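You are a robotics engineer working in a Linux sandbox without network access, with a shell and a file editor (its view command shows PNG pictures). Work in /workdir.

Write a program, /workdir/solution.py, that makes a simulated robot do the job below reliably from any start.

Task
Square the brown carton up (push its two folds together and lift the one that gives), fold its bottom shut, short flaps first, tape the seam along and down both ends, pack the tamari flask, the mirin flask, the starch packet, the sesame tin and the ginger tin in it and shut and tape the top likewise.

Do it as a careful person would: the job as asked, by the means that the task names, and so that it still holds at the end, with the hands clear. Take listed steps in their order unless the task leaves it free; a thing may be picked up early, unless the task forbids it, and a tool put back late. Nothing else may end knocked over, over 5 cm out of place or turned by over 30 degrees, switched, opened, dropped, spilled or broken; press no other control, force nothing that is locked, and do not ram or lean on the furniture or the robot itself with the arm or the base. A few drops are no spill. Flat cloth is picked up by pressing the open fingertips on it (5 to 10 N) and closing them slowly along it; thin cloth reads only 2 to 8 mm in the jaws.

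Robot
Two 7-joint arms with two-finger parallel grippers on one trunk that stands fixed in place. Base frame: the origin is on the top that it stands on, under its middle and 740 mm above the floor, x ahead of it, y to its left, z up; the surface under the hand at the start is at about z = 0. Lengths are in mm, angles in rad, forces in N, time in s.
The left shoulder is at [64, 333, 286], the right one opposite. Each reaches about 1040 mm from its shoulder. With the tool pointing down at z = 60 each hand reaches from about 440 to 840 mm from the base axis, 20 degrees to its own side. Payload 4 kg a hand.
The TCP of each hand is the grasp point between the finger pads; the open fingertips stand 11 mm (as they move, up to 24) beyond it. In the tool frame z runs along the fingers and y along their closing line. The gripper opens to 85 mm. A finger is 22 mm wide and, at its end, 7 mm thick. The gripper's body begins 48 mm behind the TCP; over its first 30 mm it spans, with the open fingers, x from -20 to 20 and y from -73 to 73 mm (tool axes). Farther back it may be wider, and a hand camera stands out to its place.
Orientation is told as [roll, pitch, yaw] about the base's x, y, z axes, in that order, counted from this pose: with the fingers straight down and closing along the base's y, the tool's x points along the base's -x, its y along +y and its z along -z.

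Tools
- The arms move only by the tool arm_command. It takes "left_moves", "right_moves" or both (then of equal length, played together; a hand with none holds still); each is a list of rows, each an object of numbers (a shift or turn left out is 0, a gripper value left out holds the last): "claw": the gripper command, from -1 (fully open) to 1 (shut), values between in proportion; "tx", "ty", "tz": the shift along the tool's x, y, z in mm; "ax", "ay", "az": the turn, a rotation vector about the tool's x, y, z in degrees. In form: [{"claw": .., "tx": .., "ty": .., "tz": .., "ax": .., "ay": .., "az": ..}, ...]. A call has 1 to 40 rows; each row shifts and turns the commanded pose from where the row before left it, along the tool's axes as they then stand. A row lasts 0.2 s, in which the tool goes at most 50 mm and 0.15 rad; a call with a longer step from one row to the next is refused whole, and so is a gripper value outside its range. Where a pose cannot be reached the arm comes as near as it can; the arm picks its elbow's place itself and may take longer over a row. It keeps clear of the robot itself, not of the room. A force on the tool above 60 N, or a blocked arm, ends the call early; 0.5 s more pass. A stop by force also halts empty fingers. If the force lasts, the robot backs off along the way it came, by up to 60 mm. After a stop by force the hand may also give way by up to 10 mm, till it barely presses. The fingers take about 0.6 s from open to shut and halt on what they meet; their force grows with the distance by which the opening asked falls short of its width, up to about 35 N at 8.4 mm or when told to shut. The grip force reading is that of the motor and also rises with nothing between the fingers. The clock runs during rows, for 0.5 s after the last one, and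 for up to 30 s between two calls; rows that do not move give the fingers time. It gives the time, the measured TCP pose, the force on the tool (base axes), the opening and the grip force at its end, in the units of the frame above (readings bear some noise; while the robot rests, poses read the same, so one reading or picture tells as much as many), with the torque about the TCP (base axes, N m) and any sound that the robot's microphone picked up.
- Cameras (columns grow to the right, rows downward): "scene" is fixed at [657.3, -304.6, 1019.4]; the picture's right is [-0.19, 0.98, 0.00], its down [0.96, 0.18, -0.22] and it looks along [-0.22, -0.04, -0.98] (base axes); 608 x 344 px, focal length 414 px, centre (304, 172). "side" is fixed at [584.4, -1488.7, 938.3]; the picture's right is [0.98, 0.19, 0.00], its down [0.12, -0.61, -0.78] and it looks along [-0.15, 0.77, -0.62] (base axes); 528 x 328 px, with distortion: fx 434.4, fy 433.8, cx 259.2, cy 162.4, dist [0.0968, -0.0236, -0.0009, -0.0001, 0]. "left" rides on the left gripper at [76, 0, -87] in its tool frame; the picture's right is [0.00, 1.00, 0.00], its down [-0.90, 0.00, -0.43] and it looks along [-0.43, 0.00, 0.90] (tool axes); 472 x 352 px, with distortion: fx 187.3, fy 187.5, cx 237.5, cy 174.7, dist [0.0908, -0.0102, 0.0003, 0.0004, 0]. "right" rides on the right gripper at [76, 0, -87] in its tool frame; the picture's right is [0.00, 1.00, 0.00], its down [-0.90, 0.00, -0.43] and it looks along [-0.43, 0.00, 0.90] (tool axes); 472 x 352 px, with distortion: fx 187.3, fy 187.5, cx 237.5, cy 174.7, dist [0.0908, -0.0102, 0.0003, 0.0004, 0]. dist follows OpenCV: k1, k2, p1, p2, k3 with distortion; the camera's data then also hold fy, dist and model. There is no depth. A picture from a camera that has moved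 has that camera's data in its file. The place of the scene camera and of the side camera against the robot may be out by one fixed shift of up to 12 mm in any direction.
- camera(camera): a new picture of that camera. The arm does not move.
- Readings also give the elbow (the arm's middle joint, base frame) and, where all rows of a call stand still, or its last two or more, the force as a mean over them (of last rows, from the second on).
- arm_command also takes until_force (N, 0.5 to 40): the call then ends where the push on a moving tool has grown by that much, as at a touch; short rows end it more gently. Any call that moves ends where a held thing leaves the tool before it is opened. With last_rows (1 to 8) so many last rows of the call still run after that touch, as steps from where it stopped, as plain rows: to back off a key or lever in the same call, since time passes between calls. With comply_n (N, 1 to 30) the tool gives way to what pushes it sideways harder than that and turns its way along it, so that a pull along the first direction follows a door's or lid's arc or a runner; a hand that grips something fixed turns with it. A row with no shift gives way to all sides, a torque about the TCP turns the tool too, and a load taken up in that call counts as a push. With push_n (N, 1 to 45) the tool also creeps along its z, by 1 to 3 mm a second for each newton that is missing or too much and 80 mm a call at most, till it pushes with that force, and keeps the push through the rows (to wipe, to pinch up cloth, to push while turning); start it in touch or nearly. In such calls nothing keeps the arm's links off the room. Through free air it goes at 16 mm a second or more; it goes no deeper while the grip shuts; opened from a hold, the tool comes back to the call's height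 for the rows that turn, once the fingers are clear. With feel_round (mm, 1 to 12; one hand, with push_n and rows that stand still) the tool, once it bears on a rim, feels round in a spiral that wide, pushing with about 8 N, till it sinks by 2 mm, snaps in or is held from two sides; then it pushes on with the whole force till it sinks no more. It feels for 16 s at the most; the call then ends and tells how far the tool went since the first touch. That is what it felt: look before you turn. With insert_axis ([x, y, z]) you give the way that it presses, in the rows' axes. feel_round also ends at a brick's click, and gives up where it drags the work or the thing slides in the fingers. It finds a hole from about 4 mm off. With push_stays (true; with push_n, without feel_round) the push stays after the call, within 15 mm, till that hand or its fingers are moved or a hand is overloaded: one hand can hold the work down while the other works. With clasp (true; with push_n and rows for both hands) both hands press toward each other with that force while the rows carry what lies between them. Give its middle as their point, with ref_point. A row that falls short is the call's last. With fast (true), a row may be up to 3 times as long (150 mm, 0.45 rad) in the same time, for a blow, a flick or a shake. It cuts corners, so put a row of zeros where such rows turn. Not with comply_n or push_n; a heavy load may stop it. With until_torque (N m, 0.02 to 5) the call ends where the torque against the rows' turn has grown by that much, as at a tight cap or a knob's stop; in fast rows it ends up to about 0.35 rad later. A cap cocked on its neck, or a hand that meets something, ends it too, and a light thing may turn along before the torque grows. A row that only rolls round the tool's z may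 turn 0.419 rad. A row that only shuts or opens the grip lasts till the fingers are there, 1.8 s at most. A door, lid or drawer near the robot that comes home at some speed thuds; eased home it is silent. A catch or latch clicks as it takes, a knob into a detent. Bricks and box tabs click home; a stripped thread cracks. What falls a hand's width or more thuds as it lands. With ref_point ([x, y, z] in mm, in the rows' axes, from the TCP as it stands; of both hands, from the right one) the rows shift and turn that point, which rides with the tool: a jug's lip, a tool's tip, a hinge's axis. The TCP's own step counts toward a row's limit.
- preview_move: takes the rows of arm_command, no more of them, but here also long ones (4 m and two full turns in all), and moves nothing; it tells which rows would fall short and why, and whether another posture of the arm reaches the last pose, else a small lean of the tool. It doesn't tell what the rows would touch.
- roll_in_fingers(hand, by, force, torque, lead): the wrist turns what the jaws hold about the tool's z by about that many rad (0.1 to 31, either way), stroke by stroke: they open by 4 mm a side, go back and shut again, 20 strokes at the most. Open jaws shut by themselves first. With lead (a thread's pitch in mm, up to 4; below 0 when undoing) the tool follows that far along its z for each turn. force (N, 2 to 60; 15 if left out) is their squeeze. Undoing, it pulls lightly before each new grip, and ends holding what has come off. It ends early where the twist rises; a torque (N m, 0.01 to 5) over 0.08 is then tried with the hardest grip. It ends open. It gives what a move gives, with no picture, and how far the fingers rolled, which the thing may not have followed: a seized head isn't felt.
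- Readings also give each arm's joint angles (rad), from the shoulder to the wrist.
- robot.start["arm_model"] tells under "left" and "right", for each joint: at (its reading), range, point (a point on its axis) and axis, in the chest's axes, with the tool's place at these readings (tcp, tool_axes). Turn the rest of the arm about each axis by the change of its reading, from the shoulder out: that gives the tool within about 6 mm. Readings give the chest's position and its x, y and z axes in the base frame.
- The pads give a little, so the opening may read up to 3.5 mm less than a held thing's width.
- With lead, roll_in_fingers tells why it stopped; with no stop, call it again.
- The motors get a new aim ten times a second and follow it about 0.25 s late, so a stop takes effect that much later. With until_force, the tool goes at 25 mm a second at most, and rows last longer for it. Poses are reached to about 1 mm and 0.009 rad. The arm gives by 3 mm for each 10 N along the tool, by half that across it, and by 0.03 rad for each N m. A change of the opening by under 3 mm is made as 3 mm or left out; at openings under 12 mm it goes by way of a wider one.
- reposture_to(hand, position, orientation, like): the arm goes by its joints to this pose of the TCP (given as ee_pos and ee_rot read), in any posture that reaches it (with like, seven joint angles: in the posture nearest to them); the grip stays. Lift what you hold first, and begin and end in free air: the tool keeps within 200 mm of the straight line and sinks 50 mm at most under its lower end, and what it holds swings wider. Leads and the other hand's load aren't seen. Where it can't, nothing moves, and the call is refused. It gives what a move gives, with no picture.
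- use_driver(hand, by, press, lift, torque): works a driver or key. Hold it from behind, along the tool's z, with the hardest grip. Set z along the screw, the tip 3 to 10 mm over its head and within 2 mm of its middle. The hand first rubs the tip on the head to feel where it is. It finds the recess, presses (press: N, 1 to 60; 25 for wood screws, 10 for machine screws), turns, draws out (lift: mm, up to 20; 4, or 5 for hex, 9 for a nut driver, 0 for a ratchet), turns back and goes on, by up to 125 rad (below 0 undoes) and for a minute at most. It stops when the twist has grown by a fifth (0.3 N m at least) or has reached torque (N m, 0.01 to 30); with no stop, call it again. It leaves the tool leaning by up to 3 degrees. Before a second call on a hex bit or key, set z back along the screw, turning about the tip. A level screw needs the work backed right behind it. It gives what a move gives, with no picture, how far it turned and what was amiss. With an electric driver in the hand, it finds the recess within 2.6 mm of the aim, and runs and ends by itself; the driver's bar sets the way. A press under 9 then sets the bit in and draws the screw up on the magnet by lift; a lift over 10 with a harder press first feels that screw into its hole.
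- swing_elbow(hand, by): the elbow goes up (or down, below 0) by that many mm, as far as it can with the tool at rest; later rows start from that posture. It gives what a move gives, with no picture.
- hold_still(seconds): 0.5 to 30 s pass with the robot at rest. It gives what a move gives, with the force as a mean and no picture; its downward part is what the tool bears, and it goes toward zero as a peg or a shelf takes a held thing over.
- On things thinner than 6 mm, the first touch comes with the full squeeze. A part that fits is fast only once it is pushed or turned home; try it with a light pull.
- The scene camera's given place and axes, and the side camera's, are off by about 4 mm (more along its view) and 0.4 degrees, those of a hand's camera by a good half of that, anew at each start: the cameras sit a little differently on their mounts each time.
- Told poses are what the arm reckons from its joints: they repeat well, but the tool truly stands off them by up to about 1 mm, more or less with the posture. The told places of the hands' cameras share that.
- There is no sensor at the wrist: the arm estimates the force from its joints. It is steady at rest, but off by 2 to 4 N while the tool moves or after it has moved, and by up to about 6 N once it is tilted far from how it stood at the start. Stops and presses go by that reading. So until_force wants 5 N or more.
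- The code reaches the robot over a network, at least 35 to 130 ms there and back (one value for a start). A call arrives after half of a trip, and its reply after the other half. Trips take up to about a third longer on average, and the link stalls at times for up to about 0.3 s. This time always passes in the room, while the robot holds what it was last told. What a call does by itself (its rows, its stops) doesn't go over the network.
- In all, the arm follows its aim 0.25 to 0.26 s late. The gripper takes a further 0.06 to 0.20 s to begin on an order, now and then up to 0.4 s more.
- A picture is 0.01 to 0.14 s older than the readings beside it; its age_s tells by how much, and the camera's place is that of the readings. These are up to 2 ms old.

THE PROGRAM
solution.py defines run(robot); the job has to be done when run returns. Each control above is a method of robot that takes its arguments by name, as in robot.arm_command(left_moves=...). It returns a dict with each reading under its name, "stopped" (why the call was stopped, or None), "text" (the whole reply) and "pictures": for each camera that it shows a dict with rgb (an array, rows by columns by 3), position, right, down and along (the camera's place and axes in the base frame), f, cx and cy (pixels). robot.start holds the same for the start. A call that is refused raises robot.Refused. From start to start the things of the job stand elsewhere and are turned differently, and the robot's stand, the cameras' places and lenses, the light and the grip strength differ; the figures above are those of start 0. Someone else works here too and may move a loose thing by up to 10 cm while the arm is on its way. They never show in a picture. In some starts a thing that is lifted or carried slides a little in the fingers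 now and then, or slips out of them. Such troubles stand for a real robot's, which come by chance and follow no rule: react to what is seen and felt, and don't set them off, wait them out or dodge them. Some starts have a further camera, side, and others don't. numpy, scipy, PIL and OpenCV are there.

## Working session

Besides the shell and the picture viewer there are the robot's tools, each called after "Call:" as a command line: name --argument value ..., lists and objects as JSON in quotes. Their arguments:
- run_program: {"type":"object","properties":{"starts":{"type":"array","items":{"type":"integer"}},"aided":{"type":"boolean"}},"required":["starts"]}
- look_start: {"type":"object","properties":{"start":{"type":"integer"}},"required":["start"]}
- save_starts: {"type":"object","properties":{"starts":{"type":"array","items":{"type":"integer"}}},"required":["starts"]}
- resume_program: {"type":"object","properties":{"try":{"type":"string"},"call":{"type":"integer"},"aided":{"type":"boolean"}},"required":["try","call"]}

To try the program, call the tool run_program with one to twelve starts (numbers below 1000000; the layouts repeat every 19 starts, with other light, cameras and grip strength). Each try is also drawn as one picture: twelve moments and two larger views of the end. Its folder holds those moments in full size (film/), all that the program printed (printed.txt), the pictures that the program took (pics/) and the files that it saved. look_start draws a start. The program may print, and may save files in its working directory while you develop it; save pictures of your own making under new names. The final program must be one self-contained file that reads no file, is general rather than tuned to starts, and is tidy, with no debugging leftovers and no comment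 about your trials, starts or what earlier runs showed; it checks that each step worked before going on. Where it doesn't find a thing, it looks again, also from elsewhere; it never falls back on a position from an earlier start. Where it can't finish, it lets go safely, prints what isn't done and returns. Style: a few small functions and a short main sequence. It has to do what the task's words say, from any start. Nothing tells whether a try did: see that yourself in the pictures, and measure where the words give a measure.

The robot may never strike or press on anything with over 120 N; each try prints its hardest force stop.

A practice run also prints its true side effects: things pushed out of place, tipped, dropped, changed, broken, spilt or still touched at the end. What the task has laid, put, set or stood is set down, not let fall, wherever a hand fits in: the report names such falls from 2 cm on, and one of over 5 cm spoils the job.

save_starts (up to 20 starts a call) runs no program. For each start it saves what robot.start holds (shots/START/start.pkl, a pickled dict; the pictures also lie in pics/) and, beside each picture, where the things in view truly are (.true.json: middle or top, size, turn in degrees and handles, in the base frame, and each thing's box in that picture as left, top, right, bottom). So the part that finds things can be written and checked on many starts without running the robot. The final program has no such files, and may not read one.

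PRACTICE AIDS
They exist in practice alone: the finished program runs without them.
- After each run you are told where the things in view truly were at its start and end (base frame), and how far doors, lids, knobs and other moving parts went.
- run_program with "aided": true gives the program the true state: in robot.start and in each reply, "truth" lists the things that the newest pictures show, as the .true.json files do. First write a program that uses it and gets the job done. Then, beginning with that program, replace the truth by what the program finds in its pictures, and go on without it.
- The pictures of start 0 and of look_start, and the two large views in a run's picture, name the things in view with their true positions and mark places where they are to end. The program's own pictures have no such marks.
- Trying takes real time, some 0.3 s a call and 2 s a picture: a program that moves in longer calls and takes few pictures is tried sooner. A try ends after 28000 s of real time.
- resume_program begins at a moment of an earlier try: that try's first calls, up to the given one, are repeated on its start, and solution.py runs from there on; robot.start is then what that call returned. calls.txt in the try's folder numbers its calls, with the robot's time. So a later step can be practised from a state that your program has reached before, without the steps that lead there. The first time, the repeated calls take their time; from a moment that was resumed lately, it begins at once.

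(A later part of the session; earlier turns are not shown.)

```bash
cd /workdir; cat src/c_steps.py
```

```text
# ---------------------------------------------------------------- finding things, and trying again

LYING, STANDING = spot(222, 190, 72), spot(230, 225, 105)
WORK, LANDING = spot(250, 145, 120), spot(265, 160, 85)
CARTON_AREA, GUN_AREA = shift(800, -50, 0), shift(1030, 0, 0)
GOODS_AREA, WORK_AREA = shift(560, -20, 0), shift(460, 170, 0)
LOOKOUT = {L: watch([130, 340, 430], [235, 150, 90], -Z, 10),
           R: watch([430, 60, 430], [235, 150, 90], -Z, 10)}
REST = shift(-30, 270, 400) @ lean(0, 0, 90)


def toward_shoulder(tool):
    """The pose, drawn in toward the right shoulder as far as the arm's reach asks."""
    wrist = limbs(R, tool)[1]
    return shift(-unit(wrist) * max(0, np.linalg.norm(wrist) - 715)) @ tool


def survey(bot, *names):
    """Look the table over from above until the places of these things are known."""
    usual = {'carton': CARTON_AREA, 'tape gun': GUN_AREA}.get(names[0], GOODS_AREA)
    first, second = ((-110, -80), (50, 10)), ((-120, 60), (20, -130))
    rounds = [(usual, first, 250, 0), (usual, second, 340, 0)]
    rounds += [(area, first, 340, 0) for area in (GOODS_AREA, WORK_AREA, CARTON_AREA) if area is not usual]
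    rounds += [(usual, first + second, 340, .15)]
    bot.grip(R, 85)
    for area, stations, reach, doubt in rounds:
        views = []
        for x, y in stations:
            tool = watch([x, y, 470], [x / 2, y / 2 + 10, 0], Y, 12)
            bot.travel(R, toward_shoulder(area @ tool))
            views.append(bot.look(R))
        for name in names:
            frame = None if name in bot.places else locate(bot, views, name, area, reach, 180, doubt)
            if frame is not None:
                bot.places[name] = frame
        missing = [name for name in names if name not in bot.places]
        if not missing:
            return
    raise Trouble('cannot find the ' + ', the '.join(missing))


def close_in(bot, name, hover):
    """Bring the right hand to hover(frame) until its camera finds the thing where it is expected."""
    for doubt in (0, 0, .05, .1, .1):
        if name not in bot.places:
            survey(bot, name)
        expected = bot.places.pop(name)
        bot.travel(R, hover(expected))
        seen = locate(bot, [bot.look(R)], name, expected, 110, 40, doubt)
        if seen is not None:
            bot.places[name] = seen
            if gap(seen, expected)[0] < 15:
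                if not near(hover(seen), hover(expected), 40, 15):
                    bot.travel(R, hover(seen))
                return seen
    raise Trouble(f'cannot make out the {name} from close by')


def find_carton(bot, finder, hands=(R, L)):
    """What a finder makes of the carton between the arms; the hands given go to their lookouts."""
    for rise in (0, 70):
        for hand in hands:
            bot.grip(hand, 85)
            bot.travel(hand, raised(LOOKOUT[hand], rise))
        found = finder([bot.look(hand) for hand in HANDS])
        if found is not None:
            return found
    raise Trouble('cannot make out the carton')


def find_box(bot, hands=(R, L), **expected):
    """Look at the standing carton, expecting these changes."""
    bot.box = find_carton(bot, lambda views: locate_box(views, bot.box._replace(**expected)), hands)
    return bot.box


def back_off(bot, hands=HANDS):
    """Set down what is still carried, let go, and draw the hands up out of the way."""
    with suppress(Trouble):
        if bot.width(R) > 15:
            stow_gun(bot)
    with suppress(Trouble):
        if bot.carrying and bot.width(R) > 2:
            bot.feel(R, raised(bot.goal[R], 20 - bot.goal[R][2, 3]))
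    bot.lost_hold |= bool(bot.carrying)
    bot.carrying = None
    for hand in hands:
        tool = bot.goal[hand] = bot.tool(hand)
        if tool[2, 3] < 300:
            bot.grip(hand, min(85, bot.width(hand) + 12))
            clear = raised(backed(tool, 25), 90)
            homeward = 70 * unit(SHOULDER[hand] + 400 * Z - clear[:3, 3])
            with suppress(Trouble):
                bot.go(hand, [backed(tool, 25), clear, shift(homeward) @ clear], step=25)


def retry(step, bot, *arguments, hands=HANDS):
    """Run a step; after trouble back its hands off, look at the standing carton and repeat it."""
    for _ in range(3):
        try:
            return step(bot, *arguments)
        except Trouble as trouble:
            print(f'Trying again: {trouble}.')
            back_off(bot, hands)
            if hands == HANDS and bot.box:
                find_box(bot)
    return step(bot, *arguments)


# ---------------------------------------------------------------- squaring up
# The flat carton's frame lies under its middle, y pointing from the bottom flaps to the top flaps.

FLAT, AJAR, SPRUNG = 2, 39, 49  # corner angles at first, and once squared: lying, and hanging free
UPSIDE_DOWN, UPRIGHT = 169, 100  # heights of the standing carton's upper folds


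def pinch(hinge, along=0, slope=0):
    """The tool pose that pinches a flap; the hinge's y axis runs out along the flap."""
    return hinge @ shift(along, 55, 0) @ turn(Z, slope) @ aim(0, -Y, x=X)


def lying_flap(flat, corner, angle):
    """Hinge of the upper long bottom flap when the carton lies, opened to a corner angle."""
    return flat @ shift(140 * cos(corner) - 70, -48, 6 + 140 * sin(corner)) @ turn(X, 180 - angle)


def standing_flap(frame, side, corner, angle):
    """Hinge of a long bottom flap when the carton stands on its top flaps, opened to a corner angle."""
    middle = side * (70 * np.array([cos(corner), sin(corner), 0]) + 2 * Y) + UPSIDE_DOWN * Z
    return frame @ shift(middle) @ turn(Z, 90 - 90 * side) @ turn(X, 90 - angle)


def close_on_flap(bot, hand):
    bot.grip(hand, 0)
    check(2 < bot.width(hand) < 6, 'the flap is not between the fingers')


def raise_flap(bot):
    """Hold the flat carton down with one finger and bend a bottom flap up with the other."""
    def tool(flat, x, roll, width=85, press=0, y=-25):
        """The hand rolled about its holding fingertip, which stands at x and y on the carton."""
        return flat @ shift(x, y, 13 - press) @ turn(X, -roll) @ aim([0, -width / 2, tip(width)], -Z, x=X)

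    def straddle(flat, *stance):
        reached = (x for x in (60, 35, 10) if reaches(R, raised(tool(flat, x, -5), 60), tool(flat, x, 55)))
        return tool(flat, next(reached, -10), *stance)

    def hover(flat):
        return toward_shoulder(raised(straddle(flat, -5, 85, 0, -45), 150))

    bot.grip(R, 85)
    flat = close_in(bot, 'carton', hover)
    bot.go(R, straddle(flat, -5, 85, -15, -45))
    bot.go(R, [straddle(flat, -5, 85, -3, y) for y in (-45, -25)], step=5)
    bot.go(R, straddle(flat, -5, 85, 5), step=5)
    bot.grip(R, 77)
    bot.go(R, [straddle(flat, roll, 80, 8) for roll in (0, 5, 10)])
    bot.grip(R, 62)
    bot.go(R, [straddle(flat, roll, 65, 8, -32) for roll in range(14, 57, 6)])
    check(bot.state['right_grip_force'] > 3, 'the flap slid off the finger')
    bot.go(R, straddle(flat, 55, 85, -3), 85, wait=3)
    bot.places['carton'] = flat @ shift(0, 22, 0)
    bot.go(R, [backed(bot.goal[R], 30), hover(bot.places['carton'])])
    return close_in(bot, 'carton', hover)


def take_carton(bot, flat, corner):
    """Pinch the raised flap and lift the carton; gives the hand's pose against the flap's hinge."""
    def approach(angle, along, slope):
        grasp = pinch(lying_flap(flat, corner, angle), along, slope)
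        return backed(grasp, 45), grasp

    def suits(tools):
        return reaches(R, *tools) and min(clearance(R, tool, 40, [BACK_OF_TABLE]) for tool in tools) > 20

    choices = [(angle, along, slope) for angle in (30, 40, 50, 62)
               for slope in (0, 15, 28) for along in (0, -40, -75) if slope - along < 100]
    choice = next((choice for choice in choices if suits(approach(*choice))), None)
    check(choice, 'the carton lies out of reach')
    before, grasp = approach(*choice)
    bot.grip(R, min(85, 144 * sin(choice[0] - 26) + 17 + corner / 2))
    bot.travel(R, toward_shoulder(raised(before, 70)))
    bot.go(R, before)
    bot.go(R, grasp, step=15)
    close_on_flap(bot, R)
    bot.carrying = 'carton'
    bot.places.pop('carton', None)
    lying, grasp = lying_flap(flat, corner, choice[0]), pinch(np.eye(4), *choice[1:])
    hanging = aim([*lying[:2, 3], 255], np.cross(lying[:3, 0], Z), y=Z)
    lift = [pose(blend(lying, hanging, rise)[:3, 3], blend(lying, hanging, share)[:3, :3])
            for rise, share in ((.15, .05), (.6, .4), (1, 1))]
    bot.go(R, [toward_shoulder(frame @ grasp) for frame in lift])
    return grasp


def carry_carton(bot, grasp, stations, hinge):
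    """Carry the hanging carton through these places, and lower it until its flap's hinge is in place."""
    for x, y, yaw in stations:
        bot.travel(R, spot(x, y, yaw, 255) @ turn(X, 90) @ grasp)
    bot.travel(R, raised(hinge @ grasp, max(60, 160 - hinge[2, 3])))
    bot.go(R, hinge @ grasp, step=12)
    check(bot.width(R) > 2, 'the carton slipped out of the fingers')


def fetch_carton(bot):
    """Bring the flat carton over the goods and lay it where both hands reach its folds."""
    grasp = take_carton(bot, raise_flap(bot), FLAT)
    hinges = [lying_flap(LYING, FLAT, angle) for angle in (55, 45, 35)]
    hinge = next((hinge for hinge in hinges if reaches(R, hinge @ grasp)), hinges[-1])
    carry_carton(bot, grasp, [(680, -120, -10), (520, 20, 10), (330, 180, 50)], hinge)
    bot.carrying = None
    bot.grip(R, 55)
    bot.go(R, [backed(bot.goal[R], 40), raised(backed(bot.goal[R], 60), 100)], step=20)


def push_folds(bot):
    """Push the two folds together and lift the far one until the carton is square; gives its frame."""
    def hands(corner, squeeze, up=0):
        near_fold = [squeeze - 170, 0, 2.5 + 11 * sin(corner / 3) + up]
        far_fold = [30 + 140 * cos(corner) + 4 * sin(corner) - squeeze, 0, 144 * sin(corner) + up]
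        return (touch(flat, lean(-corner / 3, 0, 180), near_fold, -X),
                touch(flat, lean(-corner / 5, 0, 180), far_fold, X))

    def follow(*stations, **options):
        bot.move(*zip(*[hands(*station) for station in stations]), **options)

    flat = find_carton(bot, lambda views: locate(bot, views, 'carton', LYING, 110, 30, .2))
    bot.grip_both(0, 0)
    for hand, tool in zip(HANDS, hands(FLAT, -10, 130)):
        bot.travel(hand, tool)
    follow((FLAT, -10, 25))
    follow((FLAT, -10), (FLAT, 6), (8, 10), (8, 18), step=4, wait=2)
    follow((15, 15), (25, 8), (35, 4), *[(corner, 2) for corner in range(50, 91, 10)], step=8, wait=2)
    follow((75, 2), (60, 1), (45, 0), (AJAR, -3), (AJAR, -15), step=12)
    follow((AJAR, -15, 130))
    bot.travel(L, REST)
    return flat


def stand_carton(bot):
    """Square the carton up, and stand it on its top flaps with the right hand holding a bottom flap."""
    grasp = take_carton(bot, push_folds(bot), AJAR)
    hinge = standing_flap(STANDING, -1, SPRUNG, 28)
    carry_carton(bot, grasp, [(280, 200, 0)], hinge)
    bot.grip(R, 13)
    bot.go(R, pinch(hinge), step=10, swing=4)
    close_on_flap(bot, R)


def set_corners(bot):
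    """Overbend the corners by the two long flaps, so that they spring back to square."""
    def hands(stations):
        return ([pinch(standing_flap(frame, 1, corner, 3), -70) for frame, corner in stations],
                [pinch(standing_flap(frame, -1, corner, 28)) for frame, corner in stations])

    grasp = pinch(standing_flap(STANDING, 1, SPRUNG, 0), -70)
    bot.grip(L, 70)
    bot.travel(L, raised(grasp, 60))
    bot.go(L, grasp, step=15)
    close_on_flap(bot, L)
    bot.move(*hands([(STANDING, corner) for corner in np.linspace(SPRUNG, 135, 13)]), step=10, wait=10)
    bot.move(*hands([(STANDING, corner) for corner in np.linspace(135, 90, 8)]), step=10)
    bot.move(*hands([(raised(blend(STANDING, WORK, share), 4 * sin(180 * share)), 90)
                     for share in np.linspace(0, 1, 6)]), step=10)
    bot.carrying = None
    bot.grip_both(20, 20)
    bot.move(backed(bot.goal[L], 70), backed(bot.goal[R], 70), step=20)


def square_up(bot):
    bot.go(L, pose([240, 220, 380], bot.goal[L][:3, :3]))
    bot.travel(L, REST)
    retry(fetch_carton, bot, hands=[R])
    retry(stand_carton, bot)
    set_corners(bot)
    bot.box = Box(WORK, UPSIDE_DOWN, (0, 0, 0, -26))
    find_box(bot)


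# ---------------------------------------------------------------- folding the flaps

HOLDING = slant(302, 26, 180)  # the left hand's attitude on the shut flaps


def shove(bot, goal):
    """Slide the open carton over the table by its short flaps."""
    def hands(frame, z):
        return [touch(frame, lean(0, 0, 180 + 90 * side), [102 * side, 0, box.top + z]) for side in (1, -1)]

    box = bot.box
    if near(box.frame, goal, 15, 6):
        return
    bot.grip_both(40, 40)
    for hand, tool in zip((R, L), hands(box.frame, 100)[::-1]):
        bot.travel(hand, tool)
    bot.move(*hands(box.frame, 30), step=20)
    bot.grip_both(0, 0)
    path = [hands(blend(box.frame, goal, share), 32) for share in np.linspace(0, 1, 8)]
    bot.move(*zip(*path), step=12, wait=2)
    bot.move(*hands(goal, 30), {L: 25, R: 25}, wait=2)
    bot.move(*hands(goal, 100))
    check(near(find_box(bot, frame=goal).frame, goal, 15, 6), 'the carton did not slide into place')


def fold_short_flaps(bot):
    """Overbend both short flaps at once, so that they stay nearly shut and the carton in place."""
    def stroke(side, toward_x, toward_y):
        return [touch(box.frame, lean(toward_x * share, toward_y * share, 90 - 90 * side),
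                      [side * (102 - inward), 0, box.top + z], 0 * Z)
                for inward, z, share in ((-28, 91, 0), (-28, 48, 0), (10, 46, .3), (35, 28, .7),
                                         (50, 1, 1), (52, -37, 1), (50, 1, 1), (50, 101, 1))]

    box = bot.box
    left, right = stroke(1, 25, 0), stroke(-1, -7, -4)
    bot.grip_both(0, 0)
    bot.travel(R, right[0])
    bot.travel(L, left[0], swivel=15)
    bot.move(left[1:5], right[1:5], step=12, wait=2)
    bot.move(left[5], right[5], step=8, wait=10)
    bot.move(left[6:], right[6:], step=20)
    check(min(find_box(bot, flaps=(70, 70, *box.flaps[2:])).flaps[:2]) > 45, 'a short flap did not fold')


def on_flap(box, side, attitude, x, angle, radius, off=0):
    """Fingertips against the outside of a long flap, at a radius from its fold."""
    normal = np.array([0, side * cos(angle), sin(angle)])
    point = np.array([x, side * (72 - radius * sin(angle)), box.top - 2 + radius * cos(angle)])
    return touch(box.frame, attitude, point + (2 + off) * normal, normal)


def on_seam(box, x, y, z, width=85):
    return touch(box.frame, HOLDING, [x, y, box.top + z], width=width)


def hold_seam(bot, box, heights=(1, -5)):
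    for z in heights:
        bot.go(L, on_seam(box, -55, 0, z, 65), 65, step=8, wait=2)


def fold_long_flaps(bot):
    """Fold the long flaps over the short ones, and leave the left hand holding both down."""
    def on_short_flaps(z):
        return touch(box.frame, slant(90, 15), [0, -36, box.top + z], width=85)
< truncated lines 345-451 >
...))
        survey(bot, 'tape gun')
        check(not is_overturned(bot), 'the tape gun lies overturned')
    return bot.places['tape gun']


def clear_up(bot):
    """Get the gun out of the way if it has fallen."""
    if 'tape gun' in bot.homes and 'tape gun' not in bot.places:
        find_gun(bot)
        find_box(bot)


def slide_gun(bot, goal):
    """Press two fingertips on the roll and slide the gun over the table."""
    def on_roll(frame, z):
        attitude = slant(-90, np.clip((frame[0, 3] - 930) / 5, 15, 52))
        return touch(frame, attitude, [38, -12, 54 + z], width=70)

    def hover(frame):
        return toward_shoulder(on_roll(frame, 130))

    find_gun(bot)
    bot.grip(R, 85)
    gun = close_in(bot, 'tape gun', hover)
    bot.homes.setdefault('tape gun', gun)
    if near(gun, goal, 15, 10):
        return
    bot.go(R, on_roll(gun, 15), 70)
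    bot.go(R, on_roll(gun, -10), step=6, wait=2)
    bot.go(R, [on_roll(blend(gun, goal, share), -10) for share in np.linspace(0, 1, 16)], step=15, wait=2)
    bot.go(R, hover(goal), 85)
    bot.places['tape gun'] = goal
    check(near(close_in(bot, 'tape gun', hover), goal, 20, 15), 'the tape gun did not slide into place')


def fetch_gun(bot):
    """Take the gun by its handle, after sliding it nearer if it lies too far out for that."""
    def hover(frame):
        return toward_shoulder(raised(backed(frame @ GUN_GRASP, 60), 70))

    if not at_hand(find_gun(bot)):
        slide_gun(bot, GUN_AT_HAND)
    bot.grip(R, 85)
    gun = close_in(bot, 'tape gun', hover)
    check(at_hand(gun), 'the tape gun lies out of reach')
    bot.go(R, backed(gun @ GUN_GRASP, 60), 55)
    bot.feel(R, gun @ GUN_GRASP)
    bot.grip(R, 0)
    check(18 < bot.width(R) < 27, 'the handle of the tape gun is not between the fingers')
    bot.carrying = 'tape gun'
    bot.homes.setdefault('tape gun', bot.places.pop('tape gun'))
    bot.go(R, raised(bot.goal[R], 20), step=10)
    bot.go(R, GUN_AIRBORNE)
    gun_grasp(bot)


def gun_grasp(bot, last=None):
    """The tool's pose in the frame of the gun that it holds; the last one if the gun is not made out."""
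    gun = locate_held_gun(bot.look(R), bot.tool(R) @ inv(GUN_GRASP))
    grasp = last if gun is None else inv(gun) @ bot.tool(R)
    check(grasp is not None and bot.width(R) > 18, 'the tape gun slipped in the fingers')
    return grasp


def stow_gun(bot):
    """Lay the gun down where it came from, or as near to that as the hand reaches."""
    if bot.carrying != 'tape gun':
        return
    place = bot.homes['tape gun'] if at_hand(bot.homes['tape gun']) else GUN_AT_HAND
    bot.goal[R] = bot.tool(R)
    if bot.goal[R][0, 3] < 520:
        bot.go(R, pose([520, 40, 300], blend(bot.goal[R], GUN_AIRBORNE, .4)[:3, :3]))
    bot.go(R, GUN_AIRBORNE)
    grasp = place @ gun_grasp(bot, GUN_GRASP)
    bot.go(R, raised(grasp, 25))
    bot.feel(R, raised(grasp, -3), step=3)
    bot.carrying, bot.places['tape gun'] = None, place
    bot.grip(R, 55)
    bot.go(R, [backed(grasp, 60), toward_shoulder(raised(backed(grasp, 60), 120))])


def run_tape(bot):
    """Roll the tape up the far end, along the seam and down the near end, and cut it off."""
    def gun(x, z, slope):
        """The gun with its roller at x and z from the middle of the top, its handle raised by slope."""
        return box.frame @ shift(x, 0, box.top + z) @ turn(Y, slope) @ aim(0, -Y, x=X) @ shift(-ROLLER)

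    def roll(*stations, step=5, **options):
        path = []
        for a, b in zip(stations, stations[1:]):
            count = int(max(np.hypot(b[0] - a[0], b[1] - a[1]) / step, abs(b[2] - a[2]) / 2)) + 1
            path += [gun(*station) @ grasp for station in np.linspace(a, b, count + 1)[1:]]
        bot.go(R, path, **options)

    box, hold = bot.box, partial(on_seam, bot.box)
    ready = gun(125, 60, 80) @ GUN_GRASP
    bot.go(R, [pose([420, 120, 380], blend(bot.goal[R], ready, .7)[:3, :3]), ready])
    grasp = gun_grasp(bot)
    roll((125, 60, 80), (127, 30, 82), (127, -TAIL, 82), step=20)
    roll((127, -TAIL, 82), (102, -TAIL, 82), step=3, wait=2)
    roll((102, -TAIL, 82), (102, -6, 82), (101, 4, 82), (97, 10, 82), (86, 10, 82), (80, 5, 82), (60, 4, 80))
    bot.go(L, [hold(-55, 0, 30), hold(40, 105, 70)], 85)
    grasp = gun_grasp(bot, grasp)
    roll((60, 4, 80), (-15, -1, 55))
    grasp = gun_grasp(bot, grasp)
    roll((-15, -1, 55), (-90, -4, 30.5))
    bot.go(L, [hold(45, 0, 30), hold(45, 0, -7)], step=15)
    roll((-90, -4, 30.5), (-132, -3, 30), step=4)
    box = box._replace(frame=box.frame @ shift(0, 6, 0))  # pressing turns the gun aside in the jaws
    roll((-132, -3, 30), (-132, -14, 30), (-122, -14, 30), step=4)
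    press = dict(push_n=7, insert_axis=(box.frame[:3, 0] @ bot.goal[R][:3, :3]).tolist())
    bot.go(R, bot.goal[R], wait=7, **press)
    bot.go(R, raised(bot.goal[R], 14 - TAIL), step=4, **press)
    x, _, z = at(inv(box.frame) @ bot.goal[R] @ inv(grasp), ROLLER) - box.top * Z
    roll((x, z, 30), (x, z, 54))
    roll((x, z, 54), (x - 40, z, 54), (-170, 60, 50), step=20)
    bot.box = bot.box._replace(bare=48)
    bot.go(L, hold(45, 40, 150), 85)


def seal(bot):
    """Fold the upper flaps, short ones first, and tape the seam."""
    clear_up(bot)
    if max(bot.box.flaps) < 15:
        shove(bot, WORK)
    if min(bot.box.flaps[:2]) < 45:
        fold_short_flaps(bot)
    (fold_long_flaps if min(bot.box.flaps[2:]) < 45 else press_long_flaps)(bot)
    held = bot.box
    check(min(find_box(bot, [R], flaps=(90,) * 4).flaps[2:]) > 75, 'a long flap is not shut')
    retry(fetch_gun, bot, hands=[R])
    hold_seam(bot, held, [-6])  # any stop of the other hand lets this one go slack
    run_tape(bot)
    retry(stow_gun, bot, hands=[R])
    box = find_box(bot)
    bot.travel(R, box.frame @ watch([-205, -80, box.top + 130], [-100, 0, box.top - 30], -Z, 15))
    check(min(box.flaps[2:]) > 65 and is_taped([bot.look(hand) for hand in HANDS], box),
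          'the tape does not hold the seam')


def return_gun(bot):
    retry(slide_gun, bot, bot.homes['tape gun'], hands=[R])


# ---------------------------------------------------------------- turning over and packing

Good = namedtuple('Good', 'slot attitude sidestep')
GOODS = {'tamari flask': Good((72, -8, 8), lean(-25, 0, 90), 0),
         'mirin flask': Good((34, -8, 8), lean(0, 0, 90), 12),
         'starch packet': Good((-63, -8, 8), lean(25, 0, 90), 0),
         'sesame tin': Good((-16, 33, 4), lean(0, -20, 0), 0),
         'ginger tin': Good((-16, -33, 4), lean(0, 20, 0), 0)}
BACK_OF_TABLE = shift(800, 190, 0) @ turn(X, -27) @ shift(0, 50, 0), (720, 100, 300)


def turn_over(bot):
    """Clasp the carton between the left fingertips and the open right hand, and roll it over them."""
    def hands(middle, left_lean, right_lean, roll, off):
        edge = np.sign(90 - right_lean) * 10 * (1 - sin(right_lean))
        return (touch(middle, lean(-20, left_lean, 90), [0, 74 + off, -10 * sin(left_lean)], Y),
                touch(middle @ turn(Y, roll), lean(0, -right_lean, 90), [0, -74 - off, edge], -Y, 60))

    def follow(*stations, off=-4, **options):
        path = [stations[0]]
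        for a, b in zip(stations, stations[1:]):
            change = np.subtract(b[1:], a[1:])
            count = int(max(gap(a[0], b[0])[0] / 25, *np.abs(change) / 5)) + 1
            path += [(blend(a[0], b[0], share), *a[1:] + share * change)
                     for share in np.linspace(0, 1, count + 1)[1:]]
        bot.move(*zip(*[hands(*station, off) for station in path]), **options)

    retry(clear_up, bot)
    start, aloft, end = raised(bot.box.frame, 89), spot(295, 110, 68, 205), raised(LANDING, 80)
    bot.grip_both(0, 60)
    for hand, tool, height in zip(HANDS, hands(start, 20, 17, 0, 15), (110, 150)):
        bot.travel(hand, raised(tool, height))
    follow((start, 20, 17, 0), off=15)
    follow((start, 20, 17, 0), step=4, wait=2)
    follow((start, 20, 17, 0), (raised(start, 60), 20, 17, 0),
           (blend(raised(start, 110), aloft, .7), 22, 30, 0), (aloft, 34, 65, 25))
    follow((aloft, 34, 65, 25), (aloft, 34, 90, 90), (aloft, 34, 115, 155))
    follow((aloft, 34, 115, 155), (blend(aloft, end, .3), 26, 140, 180), (raised(end, 15), 20, 155, 180))
    follow((end, 20, 155, 180), step=4, wait=1)
    follow((end, 20, 155, 180), off=20, step=10)
    follow((raised(end, 130), 20, 155, 180), off=20)
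    bot.box = Box(LANDING, UPRIGHT, (0, 0, 0, 0))
    find_box(bot)


def bend_long_flaps(bot, path, outcome):
    """Lead the fingertips along mirrored paths of points and normals, to leave the flaps at an angle."""
    def stroke(side):
        attitude, mirror = lean(-12 * (side > 0), 11 * side, 90 + 90 * side), np.array([1, side, 1])
        return [touch(bot.box.frame, attitude, point * mirror, normal * mirror) for point, normal in path]

    left, right = stroke(1), stroke(-1)
    bot.grip_both(0, 0)
    bot.travel(R, right[0])
    bot.travel(L, left[0])
    bot.move(left[1:-2], right[1:-2], step=12, wait=5)
    bot.move(left[-2:], right[-2:], step=20)
    box = find_box(bot, flaps=(*bot.box.flaps[:2], outcome, outcome))
    check(max(abs(flap - outcome) for flap in box.flaps[2:]) < 18, 'a long flap did not bend')


def splay(bot):
    """Bend the long flaps outward, out of the packing hand's way."""
    def inside(angle, radius=52, off=2):
        normal = np.array([0, -cos(angle), sin(angle)])
        return [0, 72 + radius * sin(angle), 98 + radius * cos(angle)] + off * normal, normal

    sweep = map(inside, [*range(0, 106, 7), 105, 105, 105, *range(91, 34, -14)])
    bend_long_flaps(bot, [inside(0, 110, 8), inside(0, 52, 8), *sweep, inside(35, 130)], -52)


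def unsplay(bot):
    """Stand the long flaps up again."""
    def outside(angle, off=0, up=0):
        return np.array([0, 74 + 72 * sin(angle) + off, 80 + 72 * cos(angle) + up]), Y

    sweep = map(outside, np.linspace(62, 0, 10))
    path = [outside(62, 14, 90), outside(62, 14), *sweep, outside(0, 15), outside(0, 15, 60)]
    bend_long_flaps(bot, path, -16)


def choose_grasp(size, frame, blocks):
    """The most upright grasp across a good that the arm reaches and that keeps clear of the blocks."""
    def drawback(choice):
        pitch, tool = choice
        room = clearance(R, tool, width + 20, blocks)
        return abs(pitch) / 8 + max(0, 10 - room) / 3 + abs(posture(R, tool)[6]) / 10

    length, width, height = size
    choices = [(pitch, backed(frame @ spot(0, 0, yaw, height - 18) @ turn(Y, pitch) @ DOWN, tip(width)))
               for yaw in range(0, 360, 180 if length > width else 30) for pitch in range(-32, 33, 8)]
    choices = [(pitch, tool) for pitch, tool in choices
               if reaches(R, tool, backed(tool, 50), raised(tool, 110))]
    check(choices, 'one of the goods lies out of reach')
    return min(choices, key=drawback)[1]


def pick(bot, name):
    """Lift a good; gives the frame in which it lay and the tool's pose in that frame."""
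    def hover(frame):
        return raised(choose_grasp(bot.looks[name].size, frame, blocks), 110)

    blocks = [(bot.places[other], bot.looks[other].size) for other in GOODS
              if other != name and other in bot.places]
    blocks += [(bot.box.frame, (218, 282, 150)), BACK_OF_TABLE]
    bot.grip(R, 85)
    frame = close_in(bot, name, hover)
    grasp, width = raised(hover(frame), -110), bot.looks[name].size[1]
    bot.go(R, backed(grasp, 50), width + 20)
    bot.feel(R, grasp)
    check(near(bot.goal[R], grasp, 6, 5), f'the fingers met something on the way to the {name}')
    bot.grip(R, 0)
    check(abs(bot.width(R) - width) < 6, f'the {name} is not between the fingers')
    bot.carrying = name
    del bot.places[name]
    bot.go(R, raised(grasp, 80))
    bot.travel(R, raised(grasp, 210))
    return frame, inv(frame) @ grasp


def set_down(bot, name, tool):
    width = bot.looks[name].size[1]
    bot.feel(R, raised(tool, -1), step=4)
    check(bot.width(R) > width - 6, f'the {name} slipped out of the fingers')
    bot.carrying = None
    bot.grip(R, width + 7)
    bot.go(R, backed(bot.goal[R], 30), step=8)
    bot.go(R, backed(bot.goal[R], 170))


def put(bot, name, origin, grasp):
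    """Lower the good onto its slot, the hand leaning away from the nearest wall."""
    def tool(aside=0):
        block = np.multiply(look.size, np.argwhere(np.ones((2, 2, 2))) - [.5, .5, 0])
        corners = at(attitude @ inv(grasp), block)
        foot = *corners[:, :2].mean(axis=0), corners[:, 2].min()
        return bot.box.frame @ shift(np.subtract(slot, foot) - aside * X) @ attitude

    look, (slot, attitude, sidestep) = bot.looks[name], GOODS[name]
    bot.travel(R, backed(tool(sidestep), 215))
    views = [bot.look(hand) for hand in HANDS]
    bot.box = bot.box._replace(frame=(locate_box(views, bot.box) or bot.box).frame)
    slide = slide_in_jaws(views[1], look, bot.tool(R), grasp)
    grasp = grasp @ shift(-slide, 0, 0)
    if abs(slide) > 21:
        bot.travel(R, raised(origin @ grasp, 210))
        bot.go(R, raised(origin @ grasp, 50))
        set_down(bot, name, origin @ grasp)
        bot.places[name] = origin
        raise Trouble(f'the {name} slid in the fingers')
    bot.go(R, [backed(tool(sidestep), 200), backed(tool(sidestep), 50)], step=25)
    if sidestep:
        bot.feel(R, backed(tool(sidestep), 4))
    set_down(bot, name, tool())


def look_inside(bot):
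    bot.travel(L, REST)
    bot.travel(R, bot.box.frame @ watch([0, 10, 330], [0, 0, 0], Y, 10))
    return contents(bot.look(R), bot.box)


def pack_good(bot, name, before):
    """Pack a good, unless it has slipped out of the fingers into the carton."""
    bot.travel(L, REST)
    if name in bot.places or not has_gained(before, look_inside(bot)):
        put(bot, name, *pick(bot, name))
        check(has_gained(before, look_inside(bot)), f'the {name} is not in the carton')


def pack(bot):
    survey(bot, *GOODS)
    nearest = min(bot.places[name][0, 3] for name in GOODS)
    retry(shove, bot, spot(np.clip(nearest - 210, 185, 265), 175, 85))
    retry(splay, bot)
    for name in GOODS:
        retry(pack_good, bot, name, look_inside(bot))
    find_box(bot)
    retry(unsplay, bot)


# ---------------------------------------------------------------- the job

STAGES = (('squaring the carton up', square_up),
          ('shutting and taping its bottom', partial(retry, seal)),
          ('turning it over', turn_over),
          ('packing it', pack),
          ('shutting and taping its top', partial(retry, seal)),
          ('putting the tape gun back', return_gun))


def run(robot):
    bot = Bot(robot)
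    for index, (_, stage) in enumerate(STAGES):
        try:
            stage(bot)
        except Trouble as trouble:
            print(f'Stopped: {trouble}. Not done:', ', '.join(name for name, _ in STAGES[index:]) + '.')
            with suppress(Trouble):
                back_off(bot)
            return
    print('The carton is packed and taped shut.')
```

```bash
cd /workdir; sed -n 340,460p src/c_steps.py
```

```text
def fold_long_flaps(bot):
    """Fold the long flaps over the short ones, and leave the left hand holding both down."""
    def on_short_flaps(z):
        return touch(box.frame, slant(90, 15), [0, -36, box.top + z], width=85)

    box = bot.box
    left, right = partial(on_flap, box, 1, HOLDING, -20), partial(on_flap, box, -1, slant(38, 33), 35)
    first, second = box.flaps[2:]
    bot.grip_both(0, 85)
    bot.travel(L, left(first, 105, 4))
    bot.go(L, left(first, 64, 12), step=20)
    if first < 30:
        bot.travel(R, on_short_flaps(100))
        bot.go(R, [on_short_flaps(23), on_short_flaps(-30)], step=20)
    sweep = [left(angle, 63 - angle / 4) for angle in np.linspace(first, 90, 16)]
    bot.go(L, [*sweep, left(90, 40, -4)], step=6, wait=2)
    if first < 30:
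        bot.go(R, [on_short_flaps(18), on_short_flaps(100)], 85, step=20)
    bot.go(R, right(second, 105, 14), 0)
    sweep = [right(angle, 52 - angle / 20) for angle in np.linspace(second, 90, 12)]
    bot.go(R, [right(second, 55, 12), *sweep, right(90, 47, -4)], step=12, wait=2)
    hold_seam(bot, box)
    bot.go(R, right(90, 27, 110))


def press_long_flaps(bot):
    """Hold down long flaps that are already more than half shut."""
    bot.travel(L, on_seam(bot.box, -20, 72, 110))
    bot.go(L, on_seam(bot.box, -35, 0, 70))
    bot.go(L, on_seam(bot.box, -35, 0, 5), step=8)
    hold_seam(bot, bot.box)


# ---------------------------------------------------------------- taping
# The gun's frame lies under its middle, x from the handle to the roller, z along the roll's axle.

ROLLER = np.array([142, -50.5, 29])
GUN_GRASP = shift(-55, -17, 25.5) @ turn(Y, -39) @ DOWN
GUN_AT_HAND = spot(950, -25, 90)
GUN_AIRBORNE = spot(800, -20, 90, 171) @ GUN_GRASP
TAIL = 46  # how far the tape runs down each end


def at_hand(gun):
    return reaches(R, gun @ GUN_GRASP, backed(gun @ GUN_GRASP, 60))


def is_overturned(bot):
    return bot.looks['tape gun'] is not LOOKS['tape gun'][0]


def on_nose(nose, angle, slope, spin):
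    """The hand near the end of the handle when the gun leans on its nose at an angle."""
    point = -268 * cos(angle), 0, 268 * sin(angle) + 27 * cos(angle)
    return nose @ shift(point) @ turn(Y, -slope) @ turn(Z, spin) @ DOWN


def hang_gun(bot):
    """Lift a fallen gun so that it swings from its handle; gives the hand's spin for laying it."""
    def lift(slope, spin):
        nose = gun @ shift(148, 17 if is_overturned(bot) else -17, 0)
        return [on_nose(nose @ shift(-135 * share, 0, 0), 80 * share, slope * (1 - share), spin)
                for share in np.linspace(0, 1, 10)]

    def room(choice):
        carton = bot.box.frame, (208, 148, bot.box.top + 70 * cos(min(np.abs(bot.box.flaps))))
        return min(10, clearance(R, lift(*choice)[0], 50, [carton, BACK_OF_TABLE]))

    def hover(frame):
        return toward_shoulder(watch(at(frame, [-40, 0, 390]), frame[:3, 3], Y, 15))

    gun = close_in(bot, 'tape gun', hover)
    choices = [(slope, spin) for slope in (0, 25, -25, 50) for spin in (0, 180)
               if reaches(R, *lift(slope, spin))]
    check(choices, 'the tape gun lies out of reach')
    slope, spin = max(choices, key=room)
    grasp, *path = lift(slope, spin)
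    del bot.places['tape gun']
    bot.travel(R, toward_shoulder(raised(backed(grasp, 70), 170)))
    bot.go(R, backed(grasp, 70), 50)
    bot.feel(R, grasp)
    bot.grip(R, 19.5)
    bot.carrying = 'fallen gun'
    bot.go(R, path, step=15)
    bot.grip(R, 0)
    check(18 < bot.width(R) < 27, 'the handle of the tape gun is not between the fingers')
    bot.go(R, raised(bot.goal[R], 80), step=15)
    return spin + 180 * is_overturned(bot)


def lay_gun(bot, spin):
    """Lay the hanging gun on its plate in the open, dragging its nose so that it leans the right way."""
    def hand(angle, ahead):
        return on_nose(spot(860, 110 + ahead, 90), angle, 0, spin)

    bot.travel(R, shift(840, -20, 350) @ DOWN)
    bot.travel(R, raised(hand(90, -20), 80))
    bot.go(R, [raised(hand(90, -20), 25), hand(80, -10), hand(65, 0)], step=8)
    bot.grip(R, 19.5)
    bot.go(R, [hand(angle, 0) for angle in range(56, 0, -6)], step=12)
    bot.carrying = None
    bot.grip(R, 55)
    bot.go(R, raised(bot.goal[R], 100), 85)


def find_gun(bot):
    """Where the gun lies; one that has fallen over or among other things is laid ready first."""
    if 'tape gun' not in bot.places:
        survey(bot, 'tape gun')
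    if is_overturned(bot) or bot.places['tape gun'][0, 3] < 760:
        lay_gun(bot, hang_gun(bot))
        survey(bot, 'tape gun')
        check(not is_overturned(bot), 'the tape gun lies overturned')
    return bot.places['tape gun']


def clear_up(bot):
    """Get the gun out of the way if it has fallen."""
    if 'tape gun' in bot.homes and 'tape gun' not in bot.places:
        find_gun(bot)
```

```bash
cd /workdir; cat src/a_base.py
```

```text
"""Square up a flat carton, tape its bottom, pack five goods into it and tape its top.

Lengths are in mm and angles in degrees; poses are 4 x 4 matrices in the table frame, which is
the base frame turned so that x runs along the table and y toward the wall.
"""
import re
from collections import namedtuple
from contextlib import suppress
from functools import partial

import cv2
import numpy as np
from scipy.spatial.transform import Rotation

L, R = HANDS = 'left', 'right'
X, Y, Z = np.eye(3)
inv = np.linalg.inv
NOTE = []


class Trouble(Exception):
    """A step did not go as planned."""


class Blocked(Trouble):
    """The robot refused a move."""


def check(good, complaint):
    if not good:
        raise Trouble(complaint)


# ---------------------------------------------------------------- geometry

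def sin(degrees):
    return np.sin(np.radians(degrees))


def cos(degrees):
    return np.cos(np.radians(degrees))


def unit(vector):
    return np.asarray(vector, float) / np.linalg.norm(vector)


def pose(point, axes=np.eye(3)):
    frame = np.eye(4)
    frame[:3, :3], frame[:3, 3] = axes, point
    return frame


def shift(*offset):
    return pose(np.ravel(offset))


def turn(axis, degrees):
    return pose(0, Rotation.from_rotvec(axis * np.radians(degrees)).as_matrix())


def spot(x, y, yaw, z=0):
    return shift(x, y, z) @ turn(Z, yaw)


def aim(point, z, x=None, y=None):
    """The frame at a point with this z axis and its x (or y) axis near the one given."""
    z = unit(z)
    x = np.cross(y, z) if x is None else np.asarray(x, float)
    x = unit(x - z * (x @ z))
    return pose(point, np.column_stack([x, np.cross(z, x), z]))


def at(frame, points):
    return np.asarray(points, float) @ frame[:3, :3].T + frame[:3, 3]


def raised(frame, height):
    return shift(0, 0, height) @ frame


def backed(tool, distance):
    return tool @ shift(0, 0, -distance)


def rotation_between(a, b):
    return Rotation.from_matrix(a[:3, :3].T @ b[:3, :3]).as_rotvec()


def blend(a, b, share):
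    part = Rotation.from_rotvec(rotation_between(a, b) * share).as_matrix()
    return pose(a[:3, 3] + share * (b[:3, 3] - a[:3, 3]), a[:3, :3] @ part)


def gap(a, b):
    """Distance and angle between two poses."""
    return np.linalg.norm(a[:3, 3] - b[:3, 3]), np.degrees(np.linalg.norm(rotation_between(a, b)))


def near(a, b, distance, angle):
    return np.all(np.less(gap(a, b), (distance, angle)))


# ---------------------------------------------------------------- arms and hands

BASE = turn(Z, 45)
DOWN = aim(0, -Z, x=X)
CAMERA = aim([76, 0, -87], [-.431, 0, .902], x=Y)
SHOULDER = {L: at(BASE, [60, 330, 286]), R: at(BASE, [60, -330, 286])}
UPPER_ARM, FOREARM, WRIST = 421, 314.4, 309.5
JOINT_RANGE = np.array([3.05, 2.2, 3.05, 2.53, 3.05, 2.04, 3.05])


def tip(width):
    """How far the fingertips stand beyond the TCP at this opening."""
    return 24 - 57 * (1 - np.sqrt(1 - ((width / 2 - 5) / 57) ** 2))


def lean(toward_x, toward_y, spin):
    """Fingers down with the camera at heading spin, and the wrist leaning toward +x and +y."""
    return turn(X, -toward_y) @ turn(Y, toward_x) @ turn(Z, spin) @ DOWN


def slant(heading, angle, spin=0):
    """Fingers slanting toward a heading; the camera is on that side, or spin from it."""
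    return turn(Z, heading) @ turn(Y, -angle) @ turn(Z, spin) @ DOWN


def touch(frame, attitude, point, normal=Z, width=0):
    """The tool pose whose fingertips lie against the plane through a point of the frame."""
    across = np.abs(normal @ attitude[:3, :3])
    stand_off = 10 * across[0] + (width / 2 + 6) * across[1]
    return backed(frame @ shift(point + normal * stand_off) @ attitude, tip(width))


def watch(eye, target, top, tilt):
    """The tool pose whose camera sees the target tilt degrees above the picture's middle."""
    view = aim(eye, np.subtract(target, eye), y=-np.asarray(top, float))
    return view @ turn(X, -tilt) @ inv(CAMERA)


def limbs(hand, tool, swivel=0):
    """Elbow and wrist, from the shoulder, with the elbow swivelled out of its highest place."""
    wrist = at(tool, [0, 0, -WRIST]) - SHOULDER[hand]
    span, along = np.clip(np.linalg.norm(wrist), 110, 735), unit(wrist)
    up = unit(Z - along * along[2])
    foot = (UPPER_ARM ** 2 - FOREARM ** 2 + span ** 2) / (2 * span)
    outward = up * cos(swivel) + np.cross(along, up) * sin(swivel)
    return foot * along + np.sqrt(UPPER_ARM ** 2 - foot ** 2) * outward, wrist


def posture(hand, tool, swivel=0):
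    """The joint angles (rad) that put the tool there with the elbow up."""
    elbow, wrist = (point @ BASE[:3, :3] for point in limbs(hand, tool, swivel))
    q1, q2 = np.arctan2(elbow[1], elbow[0]), np.arccos(elbow[2] / UPPER_ARM)
    if elbow[:2] @ wrist[:2] < 0:
        q1, q2 = q1 - np.copysign(np.pi, q1), -q2
    upper = Rotation.from_euler('ZY', [q1, q2]).as_matrix()
    forearm = unit(wrist - elbow) @ upper
    q3, q4 = np.arctan2(forearm[1], forearm[0]), np.arccos(forearm[2])
    lower = upper @ Rotation.from_euler('ZY', [q3, q4]).as_matrix()
    rest = lower.T @ (inv(BASE) @ tool @ turn(Z, 180))[:3, :3]
    q5, q6, q7 = Rotation.from_matrix(rest).as_euler('ZYZ')
    side = 1 if hand == L else -1
    return np.array([-side * q1, q2, side * q3, q4, side * q5, q6, side * q7])


def reaches(hand, *tools):
    """Whether the arm takes all these poses with some play left in its joints."""
    return all(np.linalg.norm(limbs(hand, tool)[1]) < 725
               and np.all(np.abs(posture(hand, tool)) < JOINT_RANGE - .06) for tool in tools)


def hand_balls(tool, width):
    """Centres and radii of balls that fill the hand."""
    end = tip(width)
    finger = [(x, width / 2 + 3.5, end - z, 4.5) for x in (-6, 6) for z in (4, 12, 20)]
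    finger += [(x, width / 2 + 8, end - 32, 8) for x in (-6, 6)]
    finger += [(0, width / 2 + 12, end - 48, 14), (0, width / 5 + 40, -58, 16),
               (0, width / 8 + 46, -74, 17), (55, 25, -175, 20)]
    body = [(0, 0, -68, 21), (76, 0, -97, 24), (50, 0, -115, 14), (-52, 0, -118, 24)]
    body += [(0, 0, -z, 42) for z in range(100, 320, 35)]
    balls = np.vstack([finger, np.multiply(finger, [1, -1, 1, 1]), body])
    return at(tool, balls[:, :3]), balls[:, 3]


def clearance(hand, tool, width, blocks):
    """The hand's distance from its own arm and from blocks, each a frame on the table and a size."""
    centres, radii = hand_balls(tool, width)
    elbow = limbs(hand, tool)[0]
    arm = SHOULDER[hand] + np.vstack([np.linspace(-250 * Z, 0, 6), np.linspace(0, .8 * elbow, 8)])
    distances = [np.linalg.norm(centres[:, None] - arm, axis=2).min(axis=1) - 65]
    for frame, size in blocks:
        half = np.divide(size, 2)
        outside = np.abs(at(inv(frame), centres) - half * Z) - half
        distances.append(np.linalg.norm(np.maximum(outside, 0), axis=1))
    return (np.array(distances) - radii).min()


class Bot:
    """The robot, steered by poses in the table frame."""

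    def __init__(self, robot):
        self.robot, self.state = robot, robot.start
        self.goal = {hand: self.tool(hand) for hand in HANDS}
        self.mounts = {hand: mount_error(View(robot.start['pictures'][hand]), self.tool(hand),
                                         self.width(hand)) for hand in HANDS}
        self.carrying, self.box, self.lost_hold = None, None, False
        self.places, self.looks = {}, {}  # where and how things were last seen
        self.homes = {}  # where tools belong

    def tool(self, hand):
        axes = Rotation.from_euler('xyz', self.state[hand + '_ee_rot']).as_matrix()
        return BASE @ pose(self.state[hand + '_ee_pos'], axes) @ turn(Y, 180)

    def width(self, hand):
        return self.state[hand + '_gripper_width']

    def call(self, control, **arguments):
        """Use a control, and tell what stopped it short, if anything."""
        try:
            self.state = getattr(self.robot, control)(**arguments)
        except self.robot.Refused as refusal:
            raise Blocked(f'a move was refused: {refusal}')
        stop = self.state['stopped'] or ('out of reach' in self.state['text'] and 'out of reach')
        if stop or 'push_n' in arguments:
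            self.goal.update({hand: self.tool(hand) for hand in HANDS
                              if self.state['stopped'] or hand + '_moves' in arguments})
        return stop

    def move(self, left=None, right=None, jaws=None, step=45, swing=8, wait=0, **options):
        """Play a pose or a list of poses on each hand; jaws holds new openings by hand."""
        paths = {hand: list(np.reshape(path, (-1, 4, 4)))
                 for hand, path in zip(HANDS, (left, right)) if path is not None}
        tracks = {hand: [self.goal[hand]] for hand in paths}
        for stations in zip(*paths.values()):
            legs = [(track, track[-1], end) for track, end in zip(tracks.values(), stations)]
            count = max(int(max(np.divide(gap(a, b), (step, swing))) + .999) for _, a, b in legs)
            for track, a, b in legs:
                track += [blend(a, b, share) for share in np.linspace(0, 1, max(count, 1) + 1)[1:]]
        for track in tracks.values():
            track += [track[-1]] * wait
        for first in range(0, len(track) - 1, 40):
            parts = {hand: track[first:first + 41] for hand, track in tracks.items()}
            self.goal.update({hand: part[-1] for hand, part in parts.items()})
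            moves = {hand + '_moves': rows(part, (jaws or {}).get(hand)) for hand, part in parts.items()}
            stop = self.call('arm_command', **moves, **options)
            parted = re.search(r'row (\d+) \((\w+) hand\): the held thing left', stop or '')
            if parted and not (self.carrying and parted[2] == R):  # a hand that only pressed came free
                rest = {hand: track[first + int(parted[1]):] for hand, track in tracks.items()}
                return self.move(**rest, jaws=jaws, step=step, **options)
            if stop and 'until_force' in options:
                return
            check(not stop, stop)

    def go(self, hand, path, width=None, **options):
        self.move(**{hand: path}, jaws={hand: width}, **options)

    def feel(self, hand, tool, step=5):
        """Go toward a pose, and stop at a touch."""
        self.go(hand, tool, step=step, until_force=9)

    def grip(self, hand, width):
        self.go(hand, self.goal[hand], width)

    def grip_both(self, left, right):
        self.move(self.goal[L], self.goal[R], {L: left, R: right}, wait=3)

    def travel(self, hand, tool, swivel=0):
        """Go through free air by the joints, into the elbow-up posture."""
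        def reposture(goal):
            target = inv(BASE) @ goal @ turn(Y, 180)
            stop = self.call('reposture_to', hand=hand, position=target[:3, 3].tolist(),
                             orientation=Rotation.from_matrix(target[:3, :3]).as_euler('xyz').tolist(),
                             like=posture(hand, goal, swivel).tolist())
            check(not stop, stop)
            self.goal[hand] = goal

        halfway = raised(blend(self.goal[hand], tool, .5), 50)
        for goal in (tool, halfway, tool, tool) * 3:  # the robot does not always find a way at once
            if near(self.goal[hand], tool, .1, .1):
                return
            with suppress(Blocked):
                reposture(goal)
        check(near(self.goal[hand], tool, .1, .1), f'the {hand} arm finds no way')

    def look(self, camera):
        picture = self.robot.camera(camera=camera)['pictures'][camera]
        hands = [(self.tool(hand), self.width(hand)) for hand in HANDS]
        return View(picture, hands, self.mounts[camera])


def rows(track, width):
    """The arm_command rows that lead along a list of poses."""
    result = []
    for a, b in zip(track, track[1:]):
        step = *(inv(a) @ b)[:3, 3], *np.degrees(rotation_between(a, b))
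        result.append(dict(zip(('tx', 'ty', 'tz', 'ax', 'ay', 'az'), map(float, step))))
    if width is not None:
        result[0]['claw'] = float(np.clip(1 - 2 * width / 85, -1, 1))
    return result
```

```bash
cd /workdir; sed -n 120,175p runs/113_start434/calls.txt | cut -c1-150; cat runs/113_start434/printed.txt | tail -20; cat /tmp/t1.py
```

```text
120 331.0 s arm_command
121 334.9 s arm_command
122 336.6 s arm_command
123 337.7 s arm_command
124 339.5 s arm_command
125 339.6 s camera
126 340.7 s arm_command
127 342.1 s arm_command
128 344.1 s arm_command
129 345.6 s arm_command
130 347.5 s arm_command
131 349.7 s arm_command
132 350.9 s arm_command
133 353.9 s arm_command
134 355.3 s arm_command
135 363.7 s reposture_to
136 364.8 s arm_command
137 374.6 s reposture_to
138 374.7 s camera
139 374.9 s camera
140 375.3 s camera
141 375.5 s camera
142 375.6 s camera
143 376.5 s arm_command
144 385.9 s reposture_to
145 386.1 s camera
146 387.3 s reposture_to
147 387.5 s camera
148 390.6 s reposture_to
149 390.7 s camera
150 393.1 s reposture_to
151 393.3 s camera
152 399.8 s reposture_to
153 399.9 s camera
154 402.6 s reposture_to
155 404.0 s arm_command
156 407.4 s arm_command
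157 408.7 s arm_command
158 416.5 s arm_command
159 417.5 s arm_command
160 421.2 s reposture_to
161 428.5 s reposture_to
162 430.7 s arm_command
163 433.0 s arm_command
164 434.5 s arm_command
165 442.6 s arm_command
166 443.7 s arm_command
167 445.9 s arm_command
168 447.3 s arm_command
169 458.4 s reposture_to
170 459.3 s arm_command
171 460.4 s reposture_to
172 460.5 s camera
173 460.6 s camera
174 461.8 s arm_command
175 471.2 s reposture_to
DROP tape gun  [672.  -6. 264.]
  stopped in row 1 (right hand): the held thing left
  lies None
#38 rescue_gun:1081 stopped in row 6 (right hand): the held thing left the tool; the commanded pose is now the measured one
Trying again: stopped in row 6 (right hand): the held thing left the tool; the commanded pose is now the measured one.
#39 back_off:735 stopped in row 36 (right hand): the force on the tool changed by as much as was asked; the commanded pose now lies on the row's line, as far along as the tool got
#61 rescue_gun:1070 stopped in row 11 (right hand): the force on the tool changed by as much as was asked; the commanded pose now lies on the row's line, as far along as the tool got
Trying again: the right arm finds no way.
#66 back_off:735 stopped in row 10 (right hand): the force on the tool changed by as much as was asked; the commanded pose now lies on the row's line, as far along as the tool got
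#88 rescue_gun:1073 stopped in row 33 (right hand): the held thing left the tool; the commanded pose is now the measured one
Trying again: stopped in row 33 (right hand): the held thing left the tool; the commanded pose is now the measured one.
#90 back_off:735 stopped in row 26 (right hand): the force on the tool changed by as much as was asked; the commanded pose now lies on the row's line, as far along as the tool got
  FAIL the right arm finds no way ([854.0, -35.0, 195.0], 20.0, 92)
done
def main(robot):
    bot=Bot(robot); bot.box=Box(spot(247.9,141.3,120),UPSIDE_DOWN,(88,88,53,53)); bot.lost_hold=True
    bot.homes['tape gun']=spot(1004.7,-7.4,89.8); bot.places['tape gun']=spot(693,64,68); trace(bot,('hang_gun','lay_gun'))
    for flip in (0,180,0,180):
        try: s=P.hang_gun(bot); P.lay_gun(bot,s+flip); print('spin',s%360,'flip',flip,gunstate(bot))
        except Trouble as e: print(e); P.back_off(bot,[R])
        bot.places['tape gun']=spot(860,-35,90)
def run(robot): dev.RUN.append('110_start434'); dev.go(robot,main)
```

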